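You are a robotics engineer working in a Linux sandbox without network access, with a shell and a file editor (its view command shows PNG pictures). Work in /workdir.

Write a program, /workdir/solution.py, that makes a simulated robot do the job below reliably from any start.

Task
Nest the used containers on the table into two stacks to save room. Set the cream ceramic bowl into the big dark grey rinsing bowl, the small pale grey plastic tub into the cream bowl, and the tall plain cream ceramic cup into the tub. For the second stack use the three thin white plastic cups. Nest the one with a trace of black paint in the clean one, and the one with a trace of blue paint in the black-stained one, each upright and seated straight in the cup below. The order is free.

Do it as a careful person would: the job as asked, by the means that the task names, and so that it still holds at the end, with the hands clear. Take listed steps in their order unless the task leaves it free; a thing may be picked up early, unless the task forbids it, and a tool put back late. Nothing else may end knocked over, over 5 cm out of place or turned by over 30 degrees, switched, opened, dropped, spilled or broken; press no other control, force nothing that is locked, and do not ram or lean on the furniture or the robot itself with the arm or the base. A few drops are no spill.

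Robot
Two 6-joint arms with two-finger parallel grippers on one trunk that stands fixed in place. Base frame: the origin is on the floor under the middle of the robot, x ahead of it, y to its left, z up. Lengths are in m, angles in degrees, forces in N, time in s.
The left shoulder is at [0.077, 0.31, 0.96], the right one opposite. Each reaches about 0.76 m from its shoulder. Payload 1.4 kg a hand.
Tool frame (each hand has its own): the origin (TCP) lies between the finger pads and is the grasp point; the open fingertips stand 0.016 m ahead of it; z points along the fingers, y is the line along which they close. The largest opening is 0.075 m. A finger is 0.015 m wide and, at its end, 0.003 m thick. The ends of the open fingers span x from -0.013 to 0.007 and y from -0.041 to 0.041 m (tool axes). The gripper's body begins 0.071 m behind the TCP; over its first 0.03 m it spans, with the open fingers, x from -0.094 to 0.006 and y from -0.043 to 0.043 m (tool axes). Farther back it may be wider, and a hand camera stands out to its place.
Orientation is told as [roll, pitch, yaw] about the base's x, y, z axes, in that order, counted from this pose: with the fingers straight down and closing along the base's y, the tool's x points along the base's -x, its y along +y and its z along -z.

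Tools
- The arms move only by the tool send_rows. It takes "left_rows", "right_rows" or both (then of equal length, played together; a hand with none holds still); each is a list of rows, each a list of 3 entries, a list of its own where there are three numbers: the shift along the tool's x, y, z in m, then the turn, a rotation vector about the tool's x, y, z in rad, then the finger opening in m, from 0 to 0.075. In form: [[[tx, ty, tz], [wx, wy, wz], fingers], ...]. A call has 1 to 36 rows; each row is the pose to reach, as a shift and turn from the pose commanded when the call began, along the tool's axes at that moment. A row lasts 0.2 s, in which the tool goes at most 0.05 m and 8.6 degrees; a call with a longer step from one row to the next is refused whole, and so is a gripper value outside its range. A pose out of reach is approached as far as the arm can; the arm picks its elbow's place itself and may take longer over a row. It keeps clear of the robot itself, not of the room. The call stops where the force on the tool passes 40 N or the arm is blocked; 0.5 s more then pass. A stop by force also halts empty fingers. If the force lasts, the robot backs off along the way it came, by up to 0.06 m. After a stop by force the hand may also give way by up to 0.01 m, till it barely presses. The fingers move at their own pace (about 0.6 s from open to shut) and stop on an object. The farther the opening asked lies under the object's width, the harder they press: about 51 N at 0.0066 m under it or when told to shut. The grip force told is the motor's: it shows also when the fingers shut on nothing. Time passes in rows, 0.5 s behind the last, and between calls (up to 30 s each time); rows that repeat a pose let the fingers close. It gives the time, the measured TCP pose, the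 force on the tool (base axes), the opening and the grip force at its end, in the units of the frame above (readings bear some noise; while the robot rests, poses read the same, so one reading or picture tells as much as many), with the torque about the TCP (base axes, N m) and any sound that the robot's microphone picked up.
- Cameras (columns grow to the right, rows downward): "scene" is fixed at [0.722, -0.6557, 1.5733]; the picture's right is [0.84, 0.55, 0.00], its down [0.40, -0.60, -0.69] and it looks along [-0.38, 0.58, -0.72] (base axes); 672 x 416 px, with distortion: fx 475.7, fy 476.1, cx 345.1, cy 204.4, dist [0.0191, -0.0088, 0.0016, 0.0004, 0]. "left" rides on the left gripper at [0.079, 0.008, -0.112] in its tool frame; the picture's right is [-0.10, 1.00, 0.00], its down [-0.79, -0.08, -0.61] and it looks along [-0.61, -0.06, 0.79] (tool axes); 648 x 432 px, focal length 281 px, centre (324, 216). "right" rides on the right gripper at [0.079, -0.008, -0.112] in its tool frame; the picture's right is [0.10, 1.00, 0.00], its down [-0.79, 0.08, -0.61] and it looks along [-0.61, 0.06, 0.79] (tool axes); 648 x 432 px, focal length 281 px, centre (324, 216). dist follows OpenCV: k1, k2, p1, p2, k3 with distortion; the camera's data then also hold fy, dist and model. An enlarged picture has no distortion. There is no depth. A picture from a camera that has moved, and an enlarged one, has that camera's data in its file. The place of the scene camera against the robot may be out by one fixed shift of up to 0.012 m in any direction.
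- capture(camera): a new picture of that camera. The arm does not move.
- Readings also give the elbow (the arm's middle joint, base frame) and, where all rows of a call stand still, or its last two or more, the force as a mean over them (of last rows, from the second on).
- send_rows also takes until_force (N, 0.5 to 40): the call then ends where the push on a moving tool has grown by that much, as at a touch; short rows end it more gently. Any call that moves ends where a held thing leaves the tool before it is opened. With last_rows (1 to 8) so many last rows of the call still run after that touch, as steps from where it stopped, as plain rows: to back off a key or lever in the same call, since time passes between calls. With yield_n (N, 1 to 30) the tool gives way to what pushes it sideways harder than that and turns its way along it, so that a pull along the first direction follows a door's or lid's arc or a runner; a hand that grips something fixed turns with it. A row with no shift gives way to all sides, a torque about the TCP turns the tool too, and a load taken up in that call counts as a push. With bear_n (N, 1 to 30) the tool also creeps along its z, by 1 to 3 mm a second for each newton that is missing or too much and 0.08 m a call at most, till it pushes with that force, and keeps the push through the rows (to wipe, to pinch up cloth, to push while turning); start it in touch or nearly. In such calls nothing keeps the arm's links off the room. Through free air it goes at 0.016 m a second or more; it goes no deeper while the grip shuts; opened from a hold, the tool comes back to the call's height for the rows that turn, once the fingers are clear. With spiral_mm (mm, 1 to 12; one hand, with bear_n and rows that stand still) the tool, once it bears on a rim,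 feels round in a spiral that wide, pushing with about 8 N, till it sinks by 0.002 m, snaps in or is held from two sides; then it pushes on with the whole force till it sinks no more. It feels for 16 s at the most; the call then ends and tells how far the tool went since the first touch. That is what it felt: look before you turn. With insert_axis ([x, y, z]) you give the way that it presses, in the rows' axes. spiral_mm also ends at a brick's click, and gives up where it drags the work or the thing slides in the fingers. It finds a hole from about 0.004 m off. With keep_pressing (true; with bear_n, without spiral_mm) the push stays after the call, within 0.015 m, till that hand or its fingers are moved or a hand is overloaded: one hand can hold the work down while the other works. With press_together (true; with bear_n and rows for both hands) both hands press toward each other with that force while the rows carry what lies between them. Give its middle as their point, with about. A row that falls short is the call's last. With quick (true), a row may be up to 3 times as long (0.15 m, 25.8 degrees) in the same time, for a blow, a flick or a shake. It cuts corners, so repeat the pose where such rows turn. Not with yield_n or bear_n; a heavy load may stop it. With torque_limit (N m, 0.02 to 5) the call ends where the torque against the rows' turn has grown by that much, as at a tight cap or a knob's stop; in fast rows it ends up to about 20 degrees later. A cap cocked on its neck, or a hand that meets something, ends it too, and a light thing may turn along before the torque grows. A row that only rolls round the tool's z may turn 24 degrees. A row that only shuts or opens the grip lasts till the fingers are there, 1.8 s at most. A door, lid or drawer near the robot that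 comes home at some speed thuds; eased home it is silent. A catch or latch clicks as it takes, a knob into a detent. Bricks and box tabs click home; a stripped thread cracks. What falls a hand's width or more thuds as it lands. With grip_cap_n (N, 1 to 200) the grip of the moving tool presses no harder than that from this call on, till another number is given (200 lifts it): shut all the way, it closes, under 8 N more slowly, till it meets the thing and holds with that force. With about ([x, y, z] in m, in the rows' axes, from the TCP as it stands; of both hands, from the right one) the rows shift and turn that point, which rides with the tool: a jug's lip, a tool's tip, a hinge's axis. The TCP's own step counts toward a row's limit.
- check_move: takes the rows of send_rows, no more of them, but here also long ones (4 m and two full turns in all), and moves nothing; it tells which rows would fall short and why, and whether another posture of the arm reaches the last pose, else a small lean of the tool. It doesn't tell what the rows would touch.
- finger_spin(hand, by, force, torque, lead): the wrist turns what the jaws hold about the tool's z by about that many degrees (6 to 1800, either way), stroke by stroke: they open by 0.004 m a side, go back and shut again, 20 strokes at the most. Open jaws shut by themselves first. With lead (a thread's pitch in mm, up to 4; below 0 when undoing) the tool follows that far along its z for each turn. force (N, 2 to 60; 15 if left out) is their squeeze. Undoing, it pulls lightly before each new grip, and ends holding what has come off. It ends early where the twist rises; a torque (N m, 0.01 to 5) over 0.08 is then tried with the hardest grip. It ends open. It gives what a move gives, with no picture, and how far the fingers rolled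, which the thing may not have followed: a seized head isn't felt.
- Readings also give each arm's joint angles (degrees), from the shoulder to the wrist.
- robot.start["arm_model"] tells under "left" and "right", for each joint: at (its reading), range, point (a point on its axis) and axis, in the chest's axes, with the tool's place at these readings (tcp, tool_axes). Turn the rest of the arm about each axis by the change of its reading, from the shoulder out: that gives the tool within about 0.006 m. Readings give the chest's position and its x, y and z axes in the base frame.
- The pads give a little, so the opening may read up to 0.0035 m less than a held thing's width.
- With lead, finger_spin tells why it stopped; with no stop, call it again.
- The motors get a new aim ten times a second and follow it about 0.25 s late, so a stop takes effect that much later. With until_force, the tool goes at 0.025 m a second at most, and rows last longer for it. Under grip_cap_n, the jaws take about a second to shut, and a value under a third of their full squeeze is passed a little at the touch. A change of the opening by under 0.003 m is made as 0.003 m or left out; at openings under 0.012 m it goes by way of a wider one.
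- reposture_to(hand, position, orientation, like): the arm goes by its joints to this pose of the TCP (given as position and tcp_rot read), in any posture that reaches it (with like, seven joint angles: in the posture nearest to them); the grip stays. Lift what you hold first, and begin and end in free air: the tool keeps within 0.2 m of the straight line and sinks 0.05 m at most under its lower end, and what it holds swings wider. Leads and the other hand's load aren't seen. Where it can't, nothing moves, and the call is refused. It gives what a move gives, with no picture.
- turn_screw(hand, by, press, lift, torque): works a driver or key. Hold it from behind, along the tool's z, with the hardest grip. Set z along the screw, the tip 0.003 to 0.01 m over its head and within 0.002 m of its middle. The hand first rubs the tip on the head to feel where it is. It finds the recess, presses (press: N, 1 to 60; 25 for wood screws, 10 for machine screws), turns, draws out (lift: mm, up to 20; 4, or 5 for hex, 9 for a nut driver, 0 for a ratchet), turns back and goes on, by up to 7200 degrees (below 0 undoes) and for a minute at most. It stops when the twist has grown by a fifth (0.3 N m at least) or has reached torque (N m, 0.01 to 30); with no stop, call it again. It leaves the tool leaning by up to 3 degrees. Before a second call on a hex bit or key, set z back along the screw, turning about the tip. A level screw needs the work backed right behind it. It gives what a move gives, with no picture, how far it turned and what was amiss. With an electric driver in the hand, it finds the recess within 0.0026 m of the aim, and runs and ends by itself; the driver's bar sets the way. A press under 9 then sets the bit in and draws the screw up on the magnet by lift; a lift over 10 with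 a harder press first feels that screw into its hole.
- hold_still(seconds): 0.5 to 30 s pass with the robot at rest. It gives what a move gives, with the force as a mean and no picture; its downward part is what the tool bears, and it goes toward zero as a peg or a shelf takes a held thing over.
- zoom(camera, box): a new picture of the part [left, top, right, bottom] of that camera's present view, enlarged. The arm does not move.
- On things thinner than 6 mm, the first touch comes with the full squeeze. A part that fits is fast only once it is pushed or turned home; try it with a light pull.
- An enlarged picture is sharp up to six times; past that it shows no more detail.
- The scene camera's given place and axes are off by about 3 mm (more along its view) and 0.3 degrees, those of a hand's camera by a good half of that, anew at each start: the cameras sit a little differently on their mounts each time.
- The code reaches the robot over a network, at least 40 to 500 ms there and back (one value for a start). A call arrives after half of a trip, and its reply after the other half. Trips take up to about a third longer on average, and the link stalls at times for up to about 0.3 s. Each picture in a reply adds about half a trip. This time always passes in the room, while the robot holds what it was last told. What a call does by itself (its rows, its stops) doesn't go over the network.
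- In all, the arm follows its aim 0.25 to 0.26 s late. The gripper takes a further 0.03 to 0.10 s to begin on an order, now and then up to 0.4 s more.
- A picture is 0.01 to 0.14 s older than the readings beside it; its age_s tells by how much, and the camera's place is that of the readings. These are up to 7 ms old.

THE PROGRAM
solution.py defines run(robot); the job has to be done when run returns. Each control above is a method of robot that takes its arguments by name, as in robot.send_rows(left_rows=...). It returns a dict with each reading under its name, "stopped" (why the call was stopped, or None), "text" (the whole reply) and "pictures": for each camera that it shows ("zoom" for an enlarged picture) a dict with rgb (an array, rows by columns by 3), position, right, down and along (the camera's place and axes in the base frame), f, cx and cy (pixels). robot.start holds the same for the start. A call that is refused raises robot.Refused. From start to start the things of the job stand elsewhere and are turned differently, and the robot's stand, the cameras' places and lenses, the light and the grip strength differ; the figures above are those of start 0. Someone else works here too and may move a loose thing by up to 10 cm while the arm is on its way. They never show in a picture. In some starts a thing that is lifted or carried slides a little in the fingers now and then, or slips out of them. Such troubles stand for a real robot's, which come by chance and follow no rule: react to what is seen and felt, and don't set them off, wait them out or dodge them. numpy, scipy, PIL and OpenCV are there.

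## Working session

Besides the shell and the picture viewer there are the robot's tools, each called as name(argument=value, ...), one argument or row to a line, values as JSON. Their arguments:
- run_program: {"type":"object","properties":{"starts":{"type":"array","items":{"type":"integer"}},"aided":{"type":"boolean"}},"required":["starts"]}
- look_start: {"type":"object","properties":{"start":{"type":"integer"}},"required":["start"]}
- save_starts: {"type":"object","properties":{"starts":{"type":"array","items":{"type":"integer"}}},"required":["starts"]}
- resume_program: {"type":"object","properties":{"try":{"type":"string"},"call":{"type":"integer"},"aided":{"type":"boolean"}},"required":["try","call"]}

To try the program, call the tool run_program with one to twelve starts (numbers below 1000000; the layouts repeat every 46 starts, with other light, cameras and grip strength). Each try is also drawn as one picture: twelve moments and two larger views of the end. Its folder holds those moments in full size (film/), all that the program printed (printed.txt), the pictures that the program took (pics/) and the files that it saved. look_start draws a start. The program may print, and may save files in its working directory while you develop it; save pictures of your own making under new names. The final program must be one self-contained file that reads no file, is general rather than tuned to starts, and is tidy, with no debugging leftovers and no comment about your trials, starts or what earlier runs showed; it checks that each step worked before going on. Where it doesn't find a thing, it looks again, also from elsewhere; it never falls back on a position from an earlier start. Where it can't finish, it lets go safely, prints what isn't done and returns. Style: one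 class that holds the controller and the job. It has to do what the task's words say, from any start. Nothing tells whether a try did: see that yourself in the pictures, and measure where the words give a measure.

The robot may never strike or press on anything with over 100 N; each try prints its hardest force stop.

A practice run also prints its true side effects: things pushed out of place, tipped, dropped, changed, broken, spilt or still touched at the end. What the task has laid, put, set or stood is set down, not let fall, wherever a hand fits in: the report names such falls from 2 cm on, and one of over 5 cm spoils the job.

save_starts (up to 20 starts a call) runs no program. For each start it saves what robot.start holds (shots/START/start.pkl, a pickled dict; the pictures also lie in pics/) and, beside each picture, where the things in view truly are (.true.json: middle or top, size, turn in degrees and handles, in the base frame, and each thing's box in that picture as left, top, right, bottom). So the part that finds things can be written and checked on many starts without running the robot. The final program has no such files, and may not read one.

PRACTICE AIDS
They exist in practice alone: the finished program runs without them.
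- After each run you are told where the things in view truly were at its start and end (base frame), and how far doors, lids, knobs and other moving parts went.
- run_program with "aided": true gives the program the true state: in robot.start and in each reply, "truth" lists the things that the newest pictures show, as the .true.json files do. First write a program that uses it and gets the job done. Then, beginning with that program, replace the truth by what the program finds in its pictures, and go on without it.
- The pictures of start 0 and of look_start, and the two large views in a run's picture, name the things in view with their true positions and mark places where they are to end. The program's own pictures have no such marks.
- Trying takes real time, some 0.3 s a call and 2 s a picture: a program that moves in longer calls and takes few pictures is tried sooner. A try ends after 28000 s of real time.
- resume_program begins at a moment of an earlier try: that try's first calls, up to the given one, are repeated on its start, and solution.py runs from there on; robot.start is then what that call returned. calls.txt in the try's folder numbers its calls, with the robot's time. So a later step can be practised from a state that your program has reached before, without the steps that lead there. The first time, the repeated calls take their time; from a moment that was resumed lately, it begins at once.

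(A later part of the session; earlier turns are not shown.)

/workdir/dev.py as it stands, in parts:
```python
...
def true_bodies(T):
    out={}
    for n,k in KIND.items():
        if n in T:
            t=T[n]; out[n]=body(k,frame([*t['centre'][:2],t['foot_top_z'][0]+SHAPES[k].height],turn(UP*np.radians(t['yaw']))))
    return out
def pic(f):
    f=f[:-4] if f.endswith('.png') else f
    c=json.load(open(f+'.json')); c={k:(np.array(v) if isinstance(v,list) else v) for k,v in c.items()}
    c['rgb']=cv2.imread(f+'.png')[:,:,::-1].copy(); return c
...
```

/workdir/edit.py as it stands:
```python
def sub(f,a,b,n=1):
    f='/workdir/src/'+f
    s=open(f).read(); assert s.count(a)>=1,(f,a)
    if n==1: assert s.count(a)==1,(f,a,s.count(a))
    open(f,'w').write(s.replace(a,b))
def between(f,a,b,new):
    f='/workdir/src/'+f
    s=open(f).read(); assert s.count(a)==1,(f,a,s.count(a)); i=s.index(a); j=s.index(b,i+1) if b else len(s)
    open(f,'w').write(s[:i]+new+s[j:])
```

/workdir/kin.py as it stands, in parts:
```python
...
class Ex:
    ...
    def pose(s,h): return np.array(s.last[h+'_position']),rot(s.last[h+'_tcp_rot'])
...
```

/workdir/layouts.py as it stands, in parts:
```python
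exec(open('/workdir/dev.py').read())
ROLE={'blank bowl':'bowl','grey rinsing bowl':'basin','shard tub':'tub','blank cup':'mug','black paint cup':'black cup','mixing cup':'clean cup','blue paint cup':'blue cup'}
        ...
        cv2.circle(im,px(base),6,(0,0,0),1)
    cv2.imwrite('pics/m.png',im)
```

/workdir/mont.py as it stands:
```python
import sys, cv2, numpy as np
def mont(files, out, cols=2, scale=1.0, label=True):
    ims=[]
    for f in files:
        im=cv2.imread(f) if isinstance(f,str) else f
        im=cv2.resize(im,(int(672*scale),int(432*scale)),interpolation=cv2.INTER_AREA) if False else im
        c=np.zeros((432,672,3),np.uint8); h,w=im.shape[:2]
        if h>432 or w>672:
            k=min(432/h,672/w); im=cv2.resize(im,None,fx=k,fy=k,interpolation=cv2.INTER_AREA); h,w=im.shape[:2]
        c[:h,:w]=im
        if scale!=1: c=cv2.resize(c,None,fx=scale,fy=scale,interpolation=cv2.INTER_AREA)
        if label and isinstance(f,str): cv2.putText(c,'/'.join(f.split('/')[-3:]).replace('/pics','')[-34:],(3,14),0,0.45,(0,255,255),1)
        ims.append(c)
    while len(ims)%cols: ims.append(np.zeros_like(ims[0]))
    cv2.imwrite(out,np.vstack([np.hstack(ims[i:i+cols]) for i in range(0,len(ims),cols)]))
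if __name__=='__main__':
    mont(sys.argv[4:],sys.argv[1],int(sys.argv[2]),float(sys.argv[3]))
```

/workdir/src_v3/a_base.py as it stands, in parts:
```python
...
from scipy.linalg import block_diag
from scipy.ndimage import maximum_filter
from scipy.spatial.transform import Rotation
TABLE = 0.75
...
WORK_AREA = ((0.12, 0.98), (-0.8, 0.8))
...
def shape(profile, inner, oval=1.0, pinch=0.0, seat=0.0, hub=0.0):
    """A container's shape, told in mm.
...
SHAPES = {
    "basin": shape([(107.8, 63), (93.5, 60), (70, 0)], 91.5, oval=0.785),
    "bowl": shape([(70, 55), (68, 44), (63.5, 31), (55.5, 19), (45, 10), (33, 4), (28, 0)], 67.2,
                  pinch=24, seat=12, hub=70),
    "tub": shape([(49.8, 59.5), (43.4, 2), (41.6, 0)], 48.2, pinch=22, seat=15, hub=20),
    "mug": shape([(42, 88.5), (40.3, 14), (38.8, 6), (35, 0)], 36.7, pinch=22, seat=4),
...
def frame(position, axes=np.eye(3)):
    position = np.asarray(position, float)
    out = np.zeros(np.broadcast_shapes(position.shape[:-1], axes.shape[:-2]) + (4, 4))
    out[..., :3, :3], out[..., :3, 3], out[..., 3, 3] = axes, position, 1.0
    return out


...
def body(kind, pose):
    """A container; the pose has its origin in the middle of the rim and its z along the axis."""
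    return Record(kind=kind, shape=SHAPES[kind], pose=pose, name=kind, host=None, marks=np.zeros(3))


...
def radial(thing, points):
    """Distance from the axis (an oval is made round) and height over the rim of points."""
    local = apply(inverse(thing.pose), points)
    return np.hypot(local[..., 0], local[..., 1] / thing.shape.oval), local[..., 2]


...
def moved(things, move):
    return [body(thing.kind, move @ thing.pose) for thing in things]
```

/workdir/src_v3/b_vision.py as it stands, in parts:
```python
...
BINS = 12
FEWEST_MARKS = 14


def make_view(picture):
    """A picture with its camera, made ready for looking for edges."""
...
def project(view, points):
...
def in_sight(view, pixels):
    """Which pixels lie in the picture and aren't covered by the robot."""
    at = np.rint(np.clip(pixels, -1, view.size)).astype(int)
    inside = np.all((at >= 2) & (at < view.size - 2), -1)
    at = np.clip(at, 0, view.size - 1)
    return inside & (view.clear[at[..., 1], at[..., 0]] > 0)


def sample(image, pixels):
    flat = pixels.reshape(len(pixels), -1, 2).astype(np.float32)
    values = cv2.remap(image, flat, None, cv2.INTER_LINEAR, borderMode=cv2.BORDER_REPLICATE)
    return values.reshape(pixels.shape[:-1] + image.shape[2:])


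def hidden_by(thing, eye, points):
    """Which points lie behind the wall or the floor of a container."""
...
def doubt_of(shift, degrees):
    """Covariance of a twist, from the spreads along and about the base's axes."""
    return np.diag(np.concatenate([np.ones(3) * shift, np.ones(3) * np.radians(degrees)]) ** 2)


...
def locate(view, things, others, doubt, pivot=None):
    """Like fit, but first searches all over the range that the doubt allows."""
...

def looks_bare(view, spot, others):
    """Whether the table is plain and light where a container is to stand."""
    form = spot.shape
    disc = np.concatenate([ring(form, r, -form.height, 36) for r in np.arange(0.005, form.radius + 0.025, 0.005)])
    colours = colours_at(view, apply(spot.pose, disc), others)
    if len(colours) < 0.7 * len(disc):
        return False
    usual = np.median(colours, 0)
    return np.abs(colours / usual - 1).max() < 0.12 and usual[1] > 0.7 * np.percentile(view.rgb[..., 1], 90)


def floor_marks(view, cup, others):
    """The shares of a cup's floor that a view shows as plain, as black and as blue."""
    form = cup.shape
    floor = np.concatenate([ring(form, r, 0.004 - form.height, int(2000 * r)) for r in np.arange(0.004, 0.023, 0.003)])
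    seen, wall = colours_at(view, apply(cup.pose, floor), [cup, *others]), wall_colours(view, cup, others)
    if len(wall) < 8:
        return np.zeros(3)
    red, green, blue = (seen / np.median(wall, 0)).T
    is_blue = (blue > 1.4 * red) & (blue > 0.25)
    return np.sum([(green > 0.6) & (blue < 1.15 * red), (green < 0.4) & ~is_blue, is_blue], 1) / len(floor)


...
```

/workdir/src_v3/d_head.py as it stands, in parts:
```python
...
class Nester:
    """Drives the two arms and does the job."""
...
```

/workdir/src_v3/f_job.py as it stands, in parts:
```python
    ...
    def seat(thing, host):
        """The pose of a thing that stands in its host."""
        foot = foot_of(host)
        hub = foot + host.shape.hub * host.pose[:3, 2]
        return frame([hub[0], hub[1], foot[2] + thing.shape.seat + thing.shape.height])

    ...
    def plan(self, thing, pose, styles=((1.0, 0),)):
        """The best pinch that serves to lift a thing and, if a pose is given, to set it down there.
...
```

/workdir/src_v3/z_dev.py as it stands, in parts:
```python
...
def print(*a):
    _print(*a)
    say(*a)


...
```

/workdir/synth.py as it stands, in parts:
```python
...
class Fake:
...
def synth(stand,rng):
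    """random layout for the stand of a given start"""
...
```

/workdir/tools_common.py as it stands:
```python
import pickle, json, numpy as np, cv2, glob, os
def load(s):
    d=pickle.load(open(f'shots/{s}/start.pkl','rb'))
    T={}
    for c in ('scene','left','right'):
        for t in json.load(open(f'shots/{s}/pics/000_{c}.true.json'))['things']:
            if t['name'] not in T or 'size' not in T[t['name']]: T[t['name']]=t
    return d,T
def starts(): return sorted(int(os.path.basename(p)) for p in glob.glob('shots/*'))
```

```bash
cd /workdir; cat > chart_test.py <<'EOF'
exec(open('/workdir/dev.py').read())
from scipy.ndimage import distance_transform_edt, binary_propagation
CELL = 0.005
CHART = np.stack(np.meshgrid(*(np.arange(low, high, CELL) for low, high in WORK_AREA), [TABLE - 0.002]), -1)[:, :, 0]
def bare_table(view, things):
    """For each point of the chart, how far the table is bare round it: up to its edge, or to other things on it."""
    pixels = project(view, CHART)
    hidden = np.any([hidden_by(thing, view.pose[:3, 3], CHART.reshape(-1, 3)) for thing in things], 0)
    off = distance_transform_edt(~hidden.reshape(CHART.shape[:2])) * CELL
    seen = in_sight(view, pixels) & (off > 0.012)
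    colours = sample(view.smooth, pixels) + 1.0
    usual = np.median(colours[seen & (off < 0.06)], 0)
    slope = sample(maximum_filter(np.sqrt((view.gx ** 2 + view.gy ** 2).mean(2)), 2), pixels)
    shadow = 1 + 2 * (off < 0.035)
    plain = seen & (slope < shadow * max(1.5 * view.faint, 0.014 * usual[1])) \
        & ((colours / usual).min(-1) > 0.7) & (np.ptp(colours / usual, axis=-1) < 0.1)
    table = binary_propagation(off == 0, mask=plain | (off <= 0.012))
    feet = np.any([radial(thing, CHART)[0] < thing.shape.wall[-1, 0] for thing in things], 0)
    corners = cv2.convexHull(np.argwhere(table & plain | feet)[:, ::-1].astype(np.int32))
    inside = cv2.fillConvexPoly(np.zeros(table.shape, np.uint8), corners, 1)
    return distance_transform_edt(np.pad(inside & table, 1))[1:-1, 1:-1] * CELL, colours
tiles=[]; done=set()
for r in sorted(glob.glob('runs/*_start*'),reverse=True):
    s=int(r.split('start')[1])
    f=[x for x in sorted(glob.glob(r+'/pics/*_scene.png')) if not x.endswith('000_scene.png')]
    if s in done or not f or int(f[0].split('/')[-1][:3])>8 or s%46 not in starts(): continue
    done.add(s)
    if not int(sys.argv[1])<=len(done)<int(sys.argv[2]): continue
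    d,T=load(s%46); B=list(true_bodies(T).values())
    v=make_view(pic(f[0])); t0=time.time()
    room,col=bare_table(v,B)
    im=col[:,:,::-1].clip(0,255).astype(np.uint8).copy(); m=im.copy()
    m[room>0]=(0,120,0); m[room>0.045]=(0,230,0)
    t=np.hstack([im,m])[::-1]; t=np.ascontiguousarray(t); cv2.putText(t,str(s),(2,15),0,0.6,(0,255,255),2); tiles.append(t)
print(len(done),time.time()-t0)
while len(tiles)%5: tiles.append(tiles[0]*0)
cv2.imwrite('pics/m.png',np.vstack([np.hstack(tiles[i:i+5]) for i in range(0,len(tiles),5)]))
EOF
python3 chart_test.py 1 21
```

```text
70 0.18785452842712402
```

View /workdir/pics/m.png

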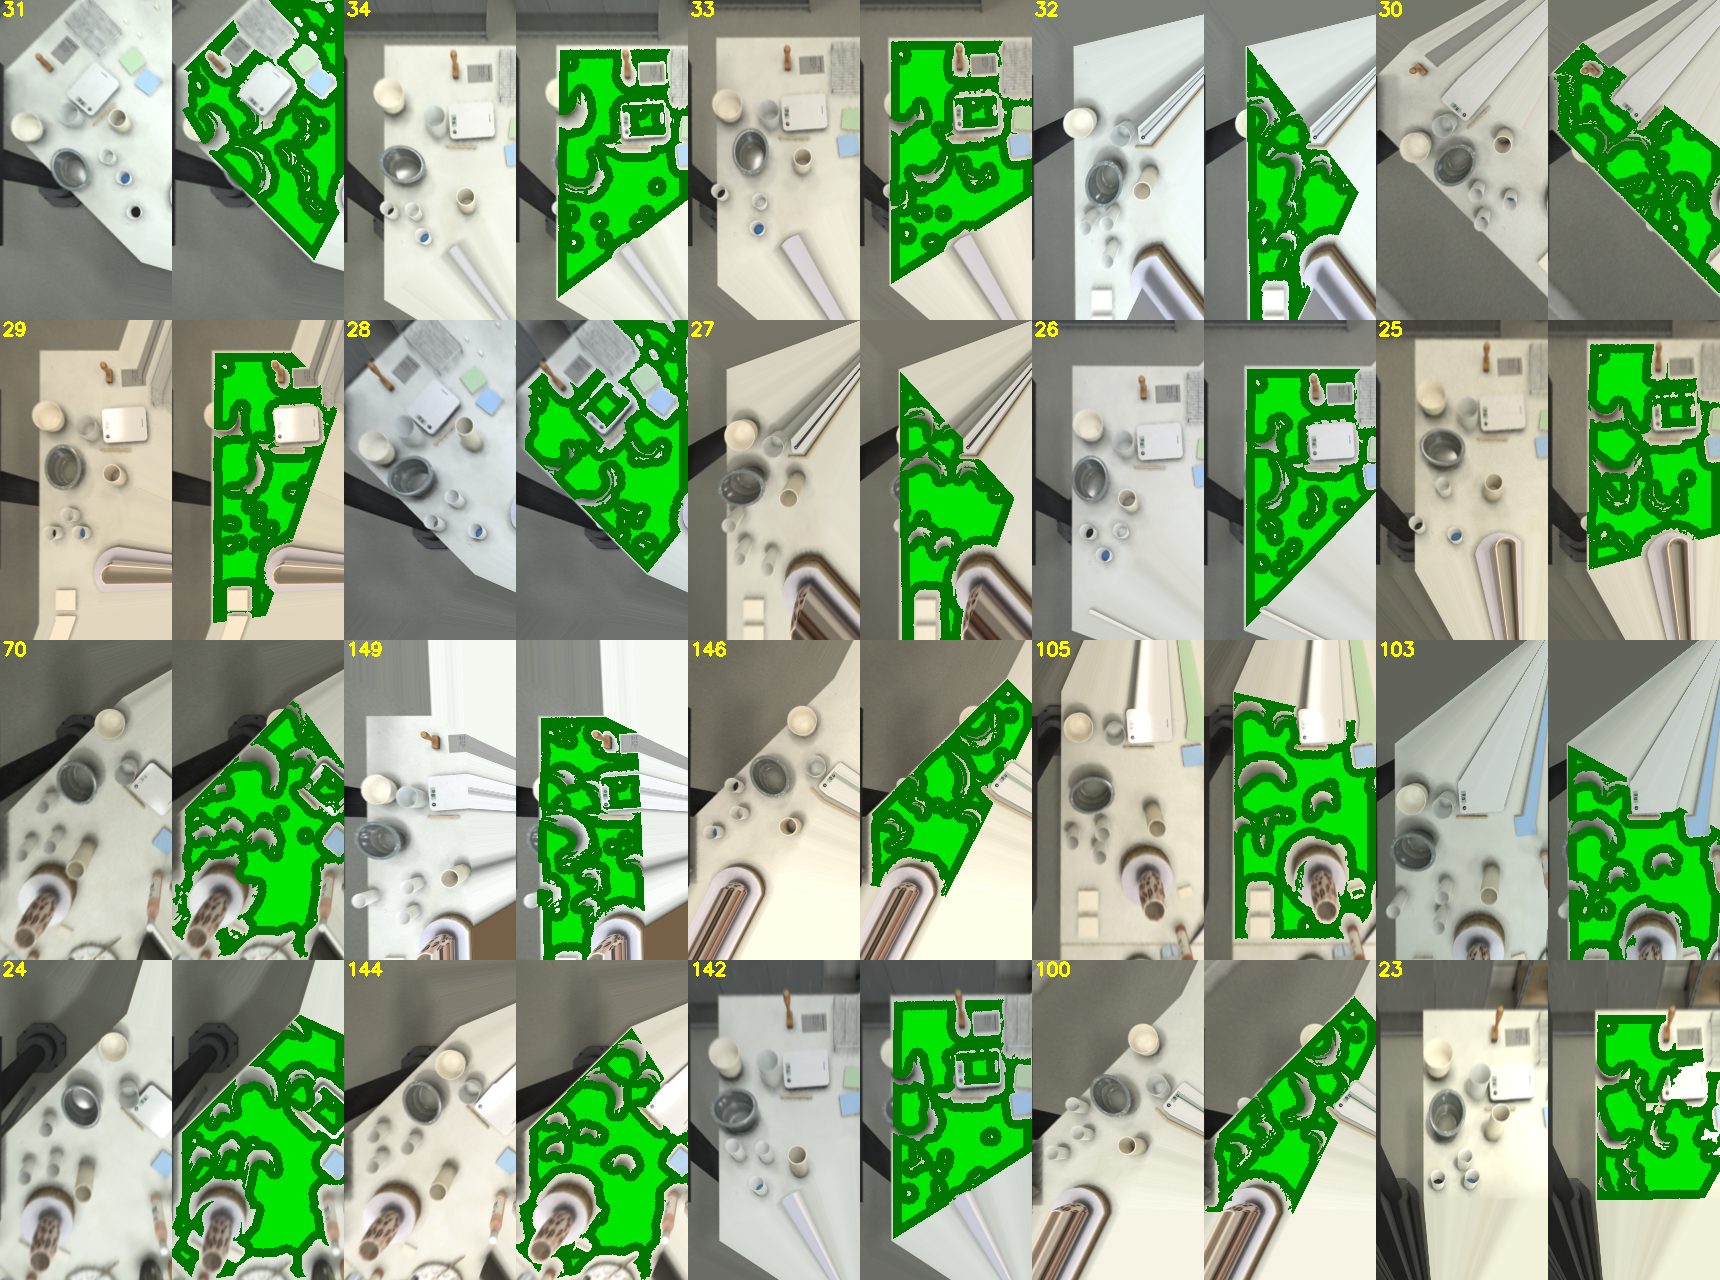

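```bash
cd /workdir; python3 - <<'EOF'
s=open('chart_test.py').read()
a=s.index("    slope = sample"); b=s.index("tiles=[]")
s=s[:a]+'''    shade = colours / usual
    detail = np.abs(view.smooth / cv2.GaussianBlur(view.smooth + 1e-3, (0, 0), 1.5) - 1).mean(2)
    detail = sample(maximum_filter(detail, 3), pixels)
    plain = seen & (detail < max(TH, 2.5 * np.median(detail[seen & (off < 0.06)]))) & (np.ptp(shade, axis=-1) < 0.1)
    bare = binary_propagation(off == 0, mask=(off <= OFF) | plain & (shade[..., 1] > 0.4))
    feet = np.any([radial(thing, CHART)[0] < thing.shape.wall[-1, 0] for thing in things], 0)
    lit = binary_propagation(off == 0, mask=(off <= OFF) | plain & (shade[..., 1] > 0.8)) & plain
    corners = cv2.convexHull(np.argwhere(lit | feet)[:, ::-1].astype(np.int32))
    table = cv2.fillConvexPoly(np.zeros(bare.shape, np.uint8), corners, 1)
    return distance_transform_edt(np.pad(table & bare, 1))[1:-1, 1:-1] * CELL, colours
TH=float(sys.argv[3]); OFF=float(sys.argv[4])
'''+s[b:]
s=s.replace("(off > 0.012)","(off > OFF)")
open('chart_test.py','w').write(s)
EOF
python3 chart_test.py 1 21 0.012 0.018
```

```text
70 0.20029902458190918
```

View /workdir/pics/m.png

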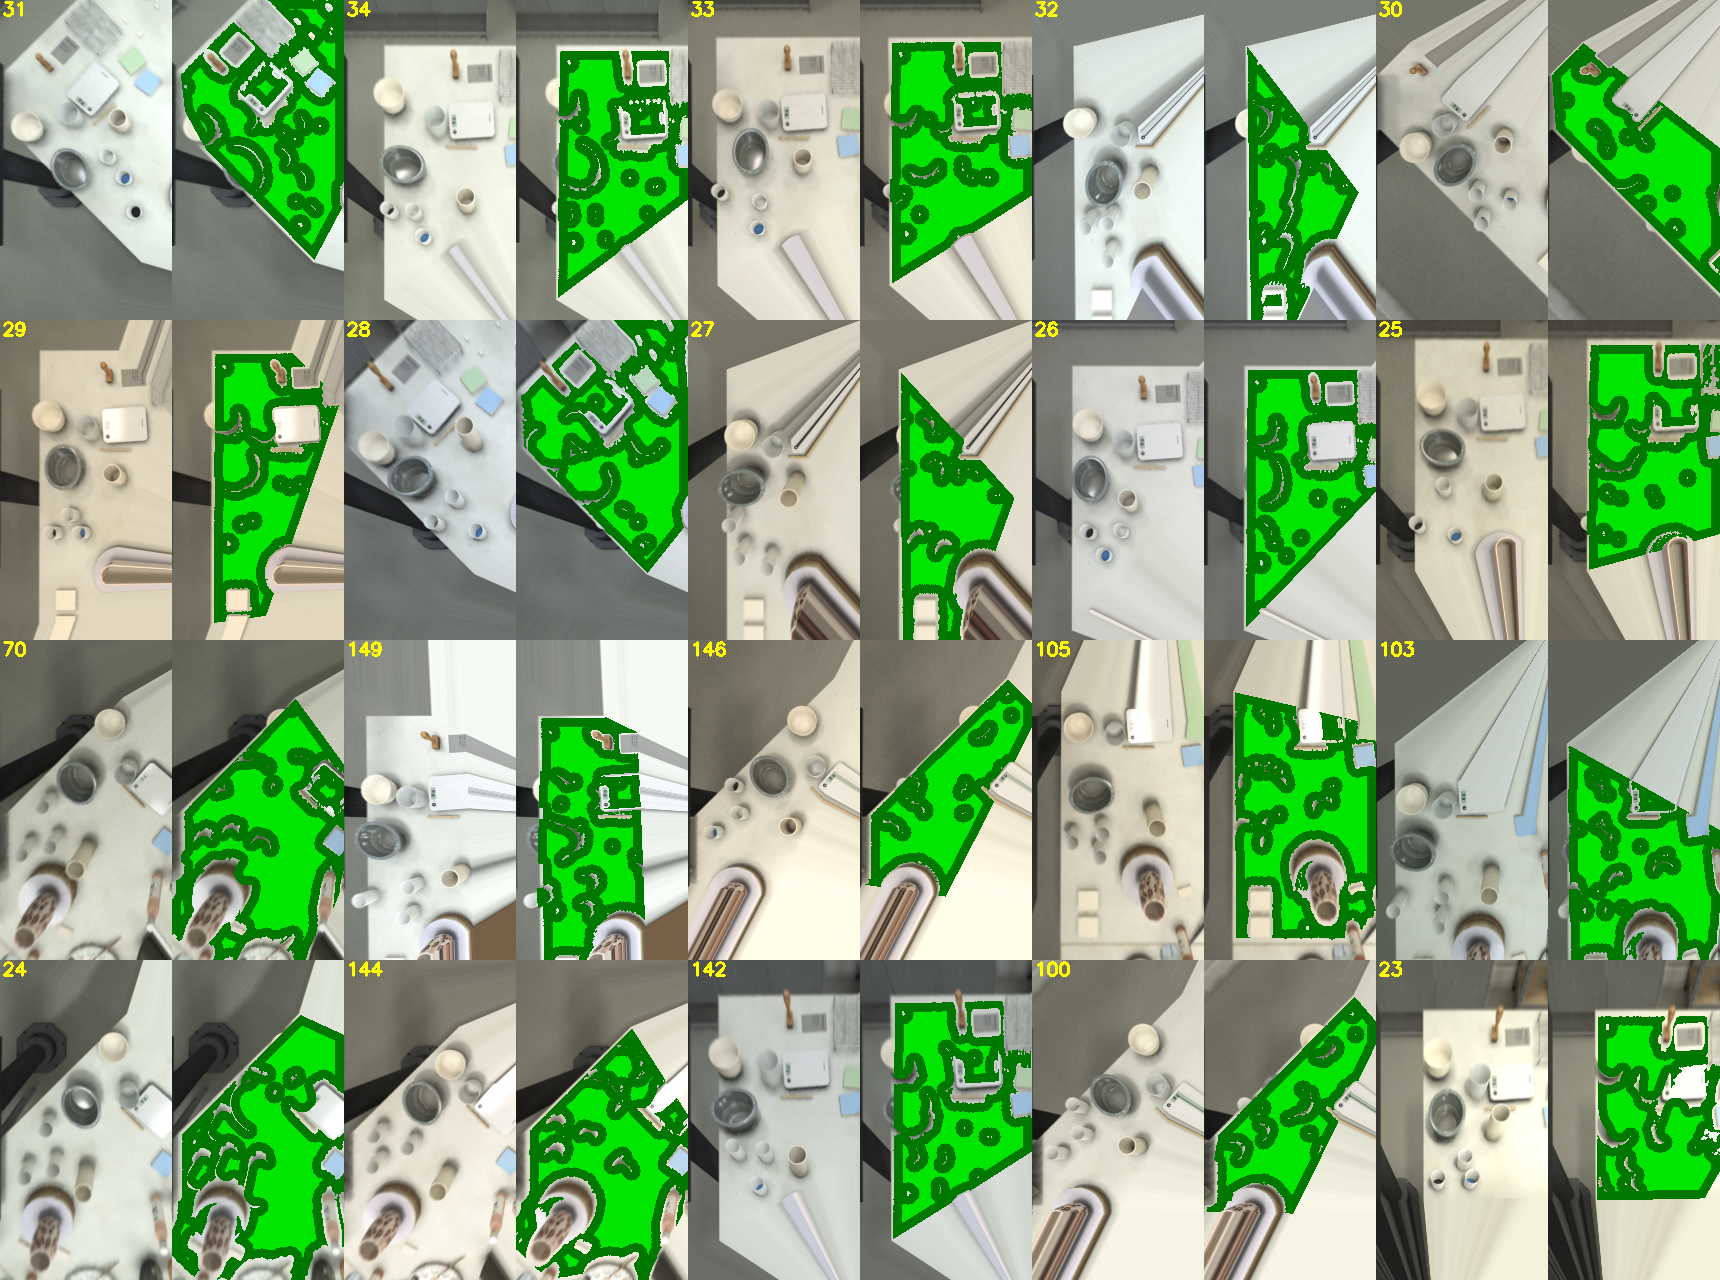

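```bash
cd /workdir; python3 - <<'EOF'
s=open('chart_test.py').read()
a=s.index("    detail = sample"); b=s.index("    bare = ")
s=s[:a]+'''    detail = sample(maximum_filter(detail, 3), pixels) / np.interp(off, [0.012, 0.05], [7, 1])
    plain = seen & (detail < max(TH, 2.5 * np.median(detail[seen & (off < 0.1)]))) & (np.ptp(shade, axis=-1) < 0.12)
'''+s[b:]
s=s.replace("t0=time.time()\n","B=moved(B,locate(v,B,[],doubt_of(0.01,0.3)).move); t0=time.time()\n")
open('chart_test.py','w').write(s)
EOF
python3 chart_test.py 1 21 0.008 0.012
```

```text
70 0.19971108436584473
```

View /workdir/pics/m.png

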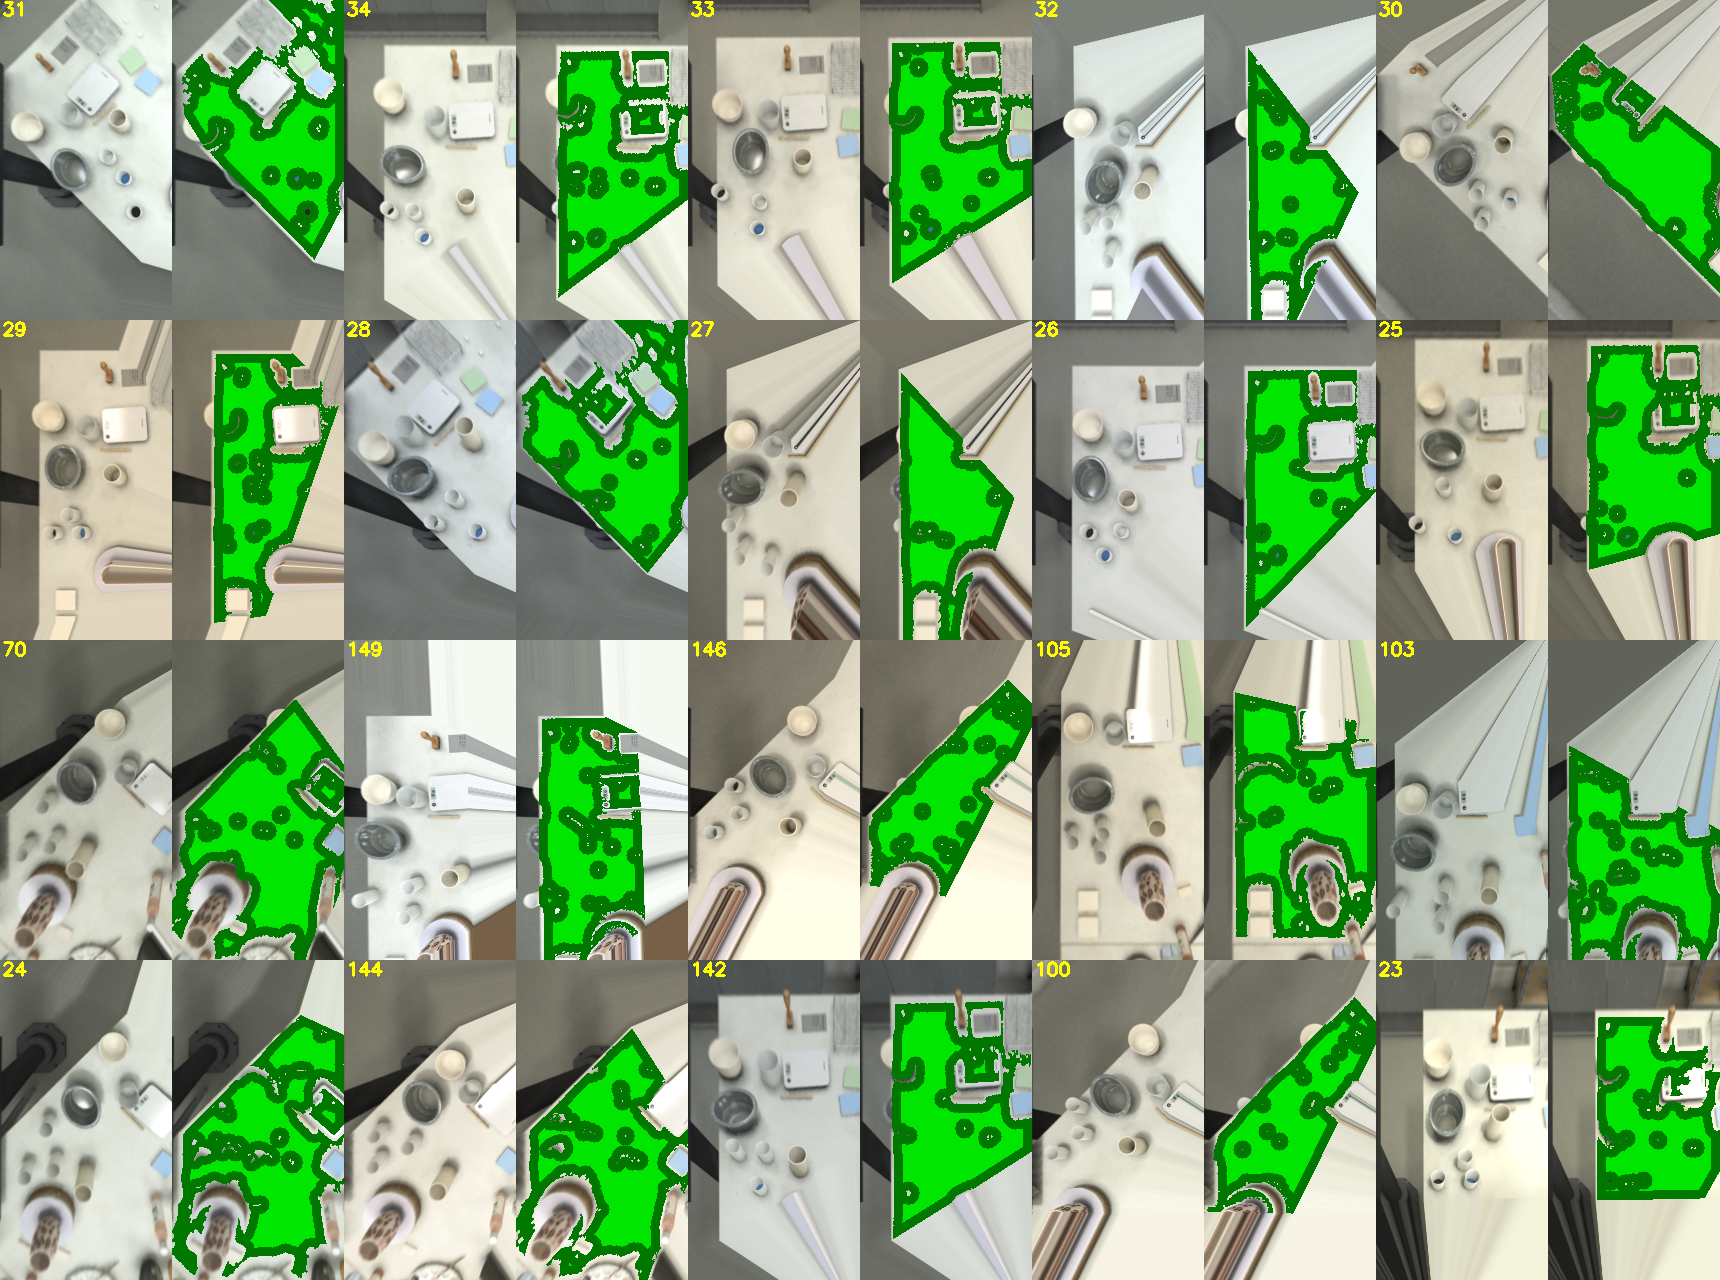

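```bash
cd /workdir; cat > /tmp/ed1.py <<'EOF'
from edit import *
sub('a_base.py',"from scipy.ndimage import maximum_filter","from scipy.ndimage import binary_opening, binary_propagation, distance_transform_edt, maximum_filter")
sub('b_vision.py',"FEWEST_MARKS = 14\n","FEWEST_MARKS = 14\nCELL = 0.005\nCHART = np.stack(np.meshgrid(*(np.arange(*span, CELL) for span in WORK_AREA), TABLE - 0.002), -1)[:, :, 0]\n")
between('b_vision.py',"def looks_bare(","def floor_marks(",'''def table_chart(view, things):
    """For each point of the chart: how far it lies from the table's edge, and from what else is on the table."""
    pixels = project(view, CHART)
    hidden = np.any([hidden_by(thing, view.pose[:3, 3], CHART.reshape(-1, 3)) for thing in things], 0)
    off = distance_transform_edt(~hidden.reshape(CHART.shape[:2])) * CELL
    unseen = off < 0.012
    seen = in_sight(view, pixels) & ~unseen
    colours = sample(view.smooth, pixels) + 1.0
    shade = colours / np.median(colours[seen & (off < 0.1)], 0)
    # Sharp detail tells of a thing; next to a container a good deal of it is only that one's shadow.
    detail = np.abs(view.smooth / cv2.GaussianBlur(view.smooth + 1e-3, (0, 0), 1.5) - 1).mean(2)
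    detail = sample(maximum_filter(detail, 3), pixels) / np.interp(off, [0.012, 0.05], [7, 1])
    plain = seen & (detail < max(0.008, 2.5 * np.median(detail[seen & (off < 0.1)]))) & (np.ptp(shade, axis=-1) < 0.12)
    bare, lit = (binary_propagation(unseen, mask=unseen | plain & (shade[..., 1] > least)) for least in (0.4, 0.8))
    feet = np.any([radial(thing, CHART)[0] < thing.shape.wall[-1, 0] for thing in things], 0)
    corners = cv2.convexHull(np.argwhere(lit & plain | feet)[:, ::-1].astype(np.int32))
    table = cv2.fillConvexPoly(np.zeros(bare.shape, np.uint8), corners, 1) > 0
    clutter = binary_opening(table & ~bare, np.ones((3, 3)))
    return np.stack([distance_transform_edt(np.pad(part, 1))[1:-1, 1:-1] for part in (table, ~clutter)]) * CELL


def read_chart(chart, points):
    cells = np.rint((points[..., :2] - CHART[0, 0, :2]) / CELL).astype(int)
    return chart[:, np.clip(cells[..., 1], 0, len(CHART) - 1), np.clip(cells[..., 0], 0, CHART.shape[1] - 1)]


''')
EOF
python3 /tmp/ed1.py
cat > chart_test.py <<'EOF'
exec(open('/workdir/dev.py').read())
tiles=[]; done=set()
for r in sorted(glob.glob('runs/*_start*'),reverse=True):
    s=int(r.split('start')[1])
    f=[x for x in sorted(glob.glob(r+'/pics/*_scene.png')) if not x.endswith('000_scene.png')]
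    if s in done or not f or int(f[0].split('/')[-1][:3])>8 or s%46 not in starts(): continue
    done.add(s)
    if not int(sys.argv[1])<=len(done)<int(sys.argv[2]): continue
    d,T=load(s%46); B=list(true_bodies(T).values())
    v=make_view(pic(f[0])); B=moved(B,locate(v,B,[],doubt_of(0.01,0.3)).move)
    ch=table_chart(v,B); col=sample(v.smooth,project(v,CHART)); room=ch.min(0)
    np.save('/tmp/chart%d.npy'%s,ch)
    im=col[:,:,::-1].clip(0,255).astype(np.uint8).copy(); m=im.copy()
    m[room>0]=(0,120,0); m[room>0.045]=(0,230,0)
    t=np.hstack([im,m])[::-1]; t=np.ascontiguousarray(t); cv2.putText(t,str(s),(2,15),0,0.6,(0,255,255),2); tiles.append(t)
while len(tiles)%5: tiles.append(tiles[0]*0)
cv2.imwrite('pics/m.png',np.vstack([np.hstack(tiles[i:i+5]) for i in range(0,len(tiles),5)]))
EOF
python3 chart_test.py 1 21; cp pics/m.png pics/m1.png; python3 chart_test.py 21 46; cp pics/m.png pics/m2.png;  python3 chart_test.py 46 71
```

```text
(no output)
```

View /workdir/pics/m1.png

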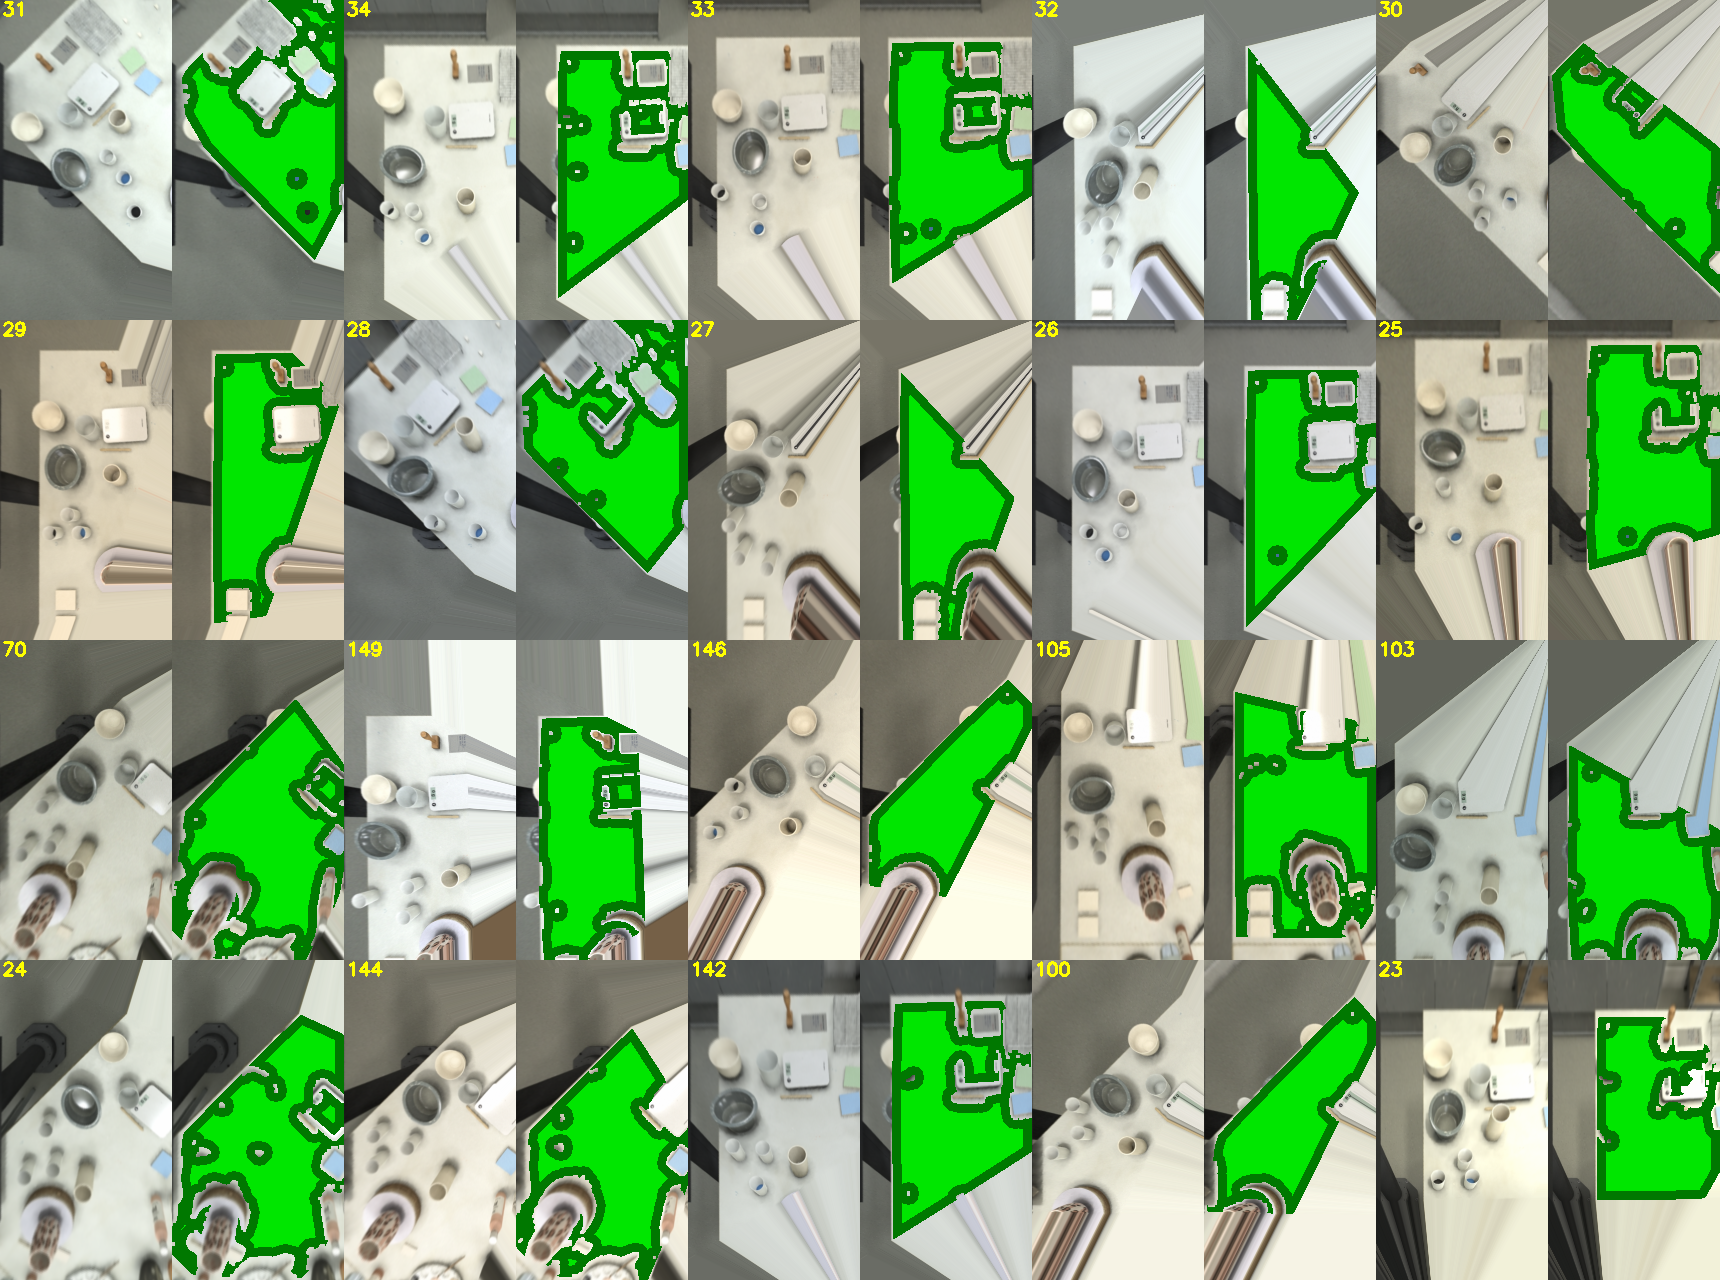

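View /workdir/pics/m2.png

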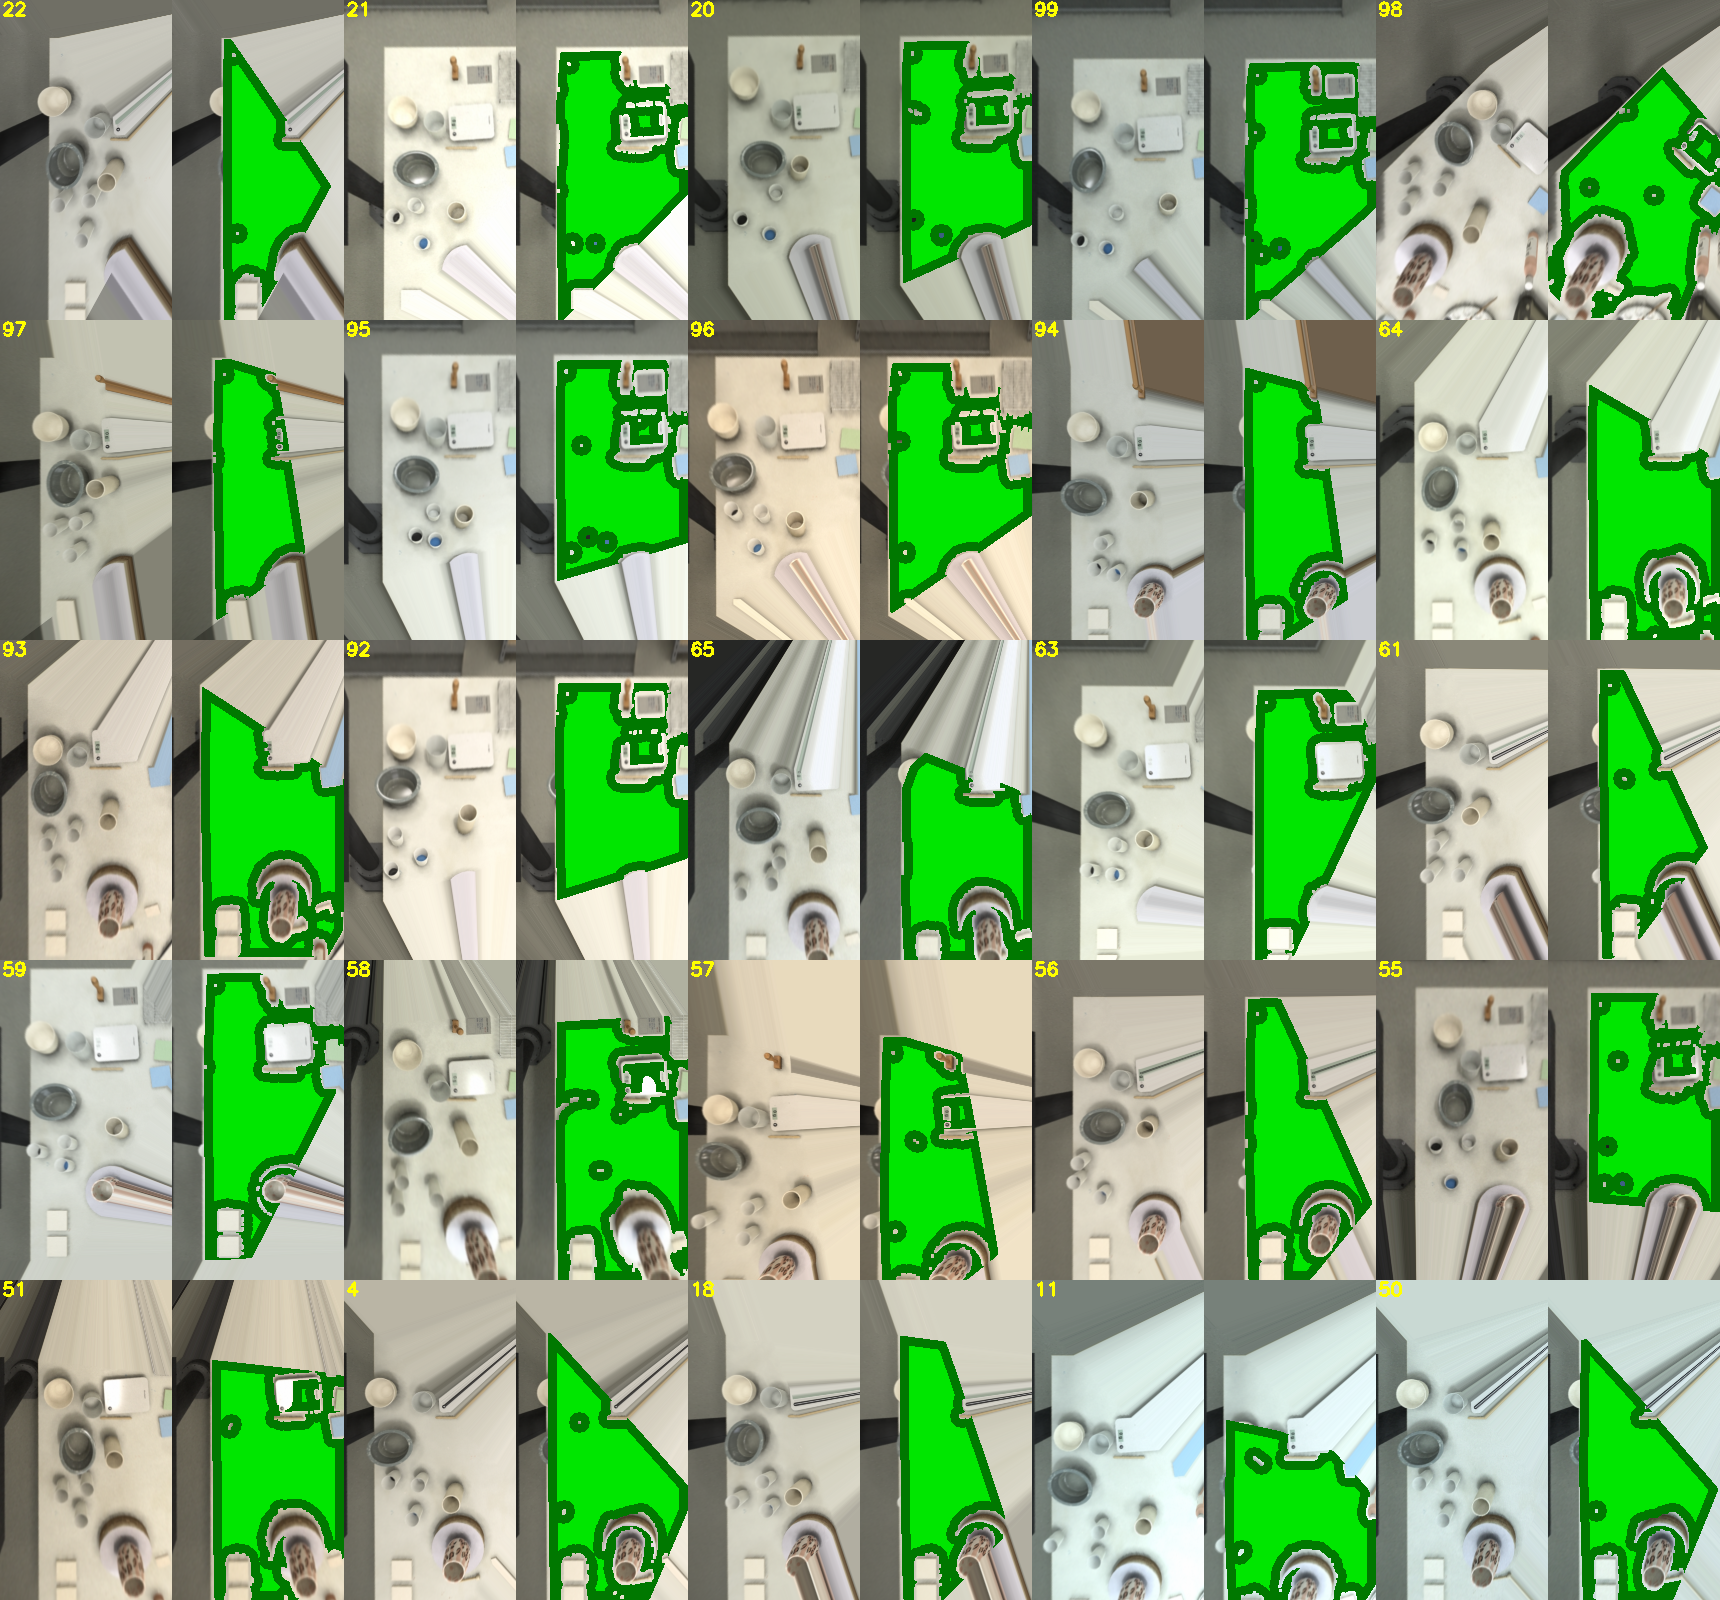

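```bash
cd /workdir; cat > far_host.py <<'EOF'
exec(open('/workdir/synth.py').read())
f=lambda p:'    -    ' if np.isinf(p.cost) else '%s%2d %5.1f'%(p.arm.hand[0],p.choice[2],p.cost)
for j4 in (-4,0,4):
  for reach in (0.66,0.68,0.70,0.71,0.72,0.73,0.74):
    d,T=load(31); n=Nester(Fake(d)); n.lost=[]
    for a in n.arms: a.error[3]=np.radians(j4); a.error[6]=0.00367*j4
    at=lambda r,ang:frame([0.077+r*np.cos(ang),-0.31+r*np.sin(ang),TABLE+SHAPES['cup'].height])
    host=body('cup',at(reach,0.2)); out=[]
    for r in (0.45,0.55,0.62):
        g=body('cup',at(r,-0.2)); n.things=[host,g]
        out.append(f(n.plan(g,n.seat(g,host))))
    g.pose=n.seat(g,host); b=body('cup',at(0.62,-0.2)); n.things=[host,g,b]
    print(j4,reach,out,'blue',f(n.plan(b,n.seat(b,g))),flush=True)
EOF
python3 far_host.py; grep -h "PLAN" runs/034_start28/log.txt runs/035_start30/log.txt 2>/dev/null | head -20; grep -h PLAN runs/037_start31/log.txt | head -12
```

```text
-4 0.66 ['r55   2.4', 'r55   2.4', 'r55   2.4'] blue r55   2.9
-4 0.68 ['r60   4.9', 'r60   4.9', 'r60   4.9'] blue r60   5.4
-4 0.7 ['r65  10.1', 'r65  10.1', 'r65  10.1'] blue     -    
-4 0.71 ['    -    ', '    -    ', '    -    '] blue     -    
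-4 0.72 ['    -    ', '    -    ', '    -    '] blue     -    
-4 0.73 ['    -    ', '    -    ', '    -    '] blue     -    
-4 0.74 ['    -    ', '    -    ', '    -    '] blue     -    
0 0.66 ['r50   2.0', 'r50   2.0', 'r50   2.0'] blue r55   2.3
0 0.68 ['r55   3.5', 'r55   3.5', 'r55   3.5'] blue r60   4.6
0 0.7 ['r65   8.8', 'r65   8.8', 'r65   8.8'] blue r65   8.9
0 0.71 ['    -    ', '    -    ', '    -    '] blue     -    
0 0.72 ['    -    ', '    -    ', '    -    '] blue     -    
0 0.73 ['    -    ', '    -    ', '    -    '] blue     -    
0 0.74 ['    -    ', '    -    ', '    -    '] blue     -    
4 0.66 ['r50   2.0', 'r50   2.0', 'r50   2.0'] blue r55   2.3
4 0.68 ['r55   3.5', 'r55   3.5', 'r55   3.5'] blue r60   4.6
4 0.7 ['r65   8.8', 'r65   8.8', 'r65   8.8'] blue r65   8.9
4 0.71 ['    -    ', '    -    ', '    -    '] blue     -    
4 0.72 ['    -    ', '    -    ', '    -    '] blue     -    
4 0.73 ['    -    ', '    -    ', '    -    '] blue     -    
4 0.74 ['    -    ', '    -    ', '    -    '] blue     -    
PLAN bowl True ('right', 20, -1, 1.56)
PLAN tub True ('left', 30, -1, 0.51)
PLAN tub True ('left', 30, -1, 0.31)
PLAN mug True ('left', 55, 1, 1.78)
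PLAN black cup True False
PLAN black cup False ('right', 60, 1, 9.78)
PLAN black cup True False
PLAN black cup False ('right', 50, -1, 1.01)
PLAN black cup True False
PLAN black cup False ('right', 30, 1, 0.12)
PLAN black cup True ('left', 55, -1, 2.12)
```

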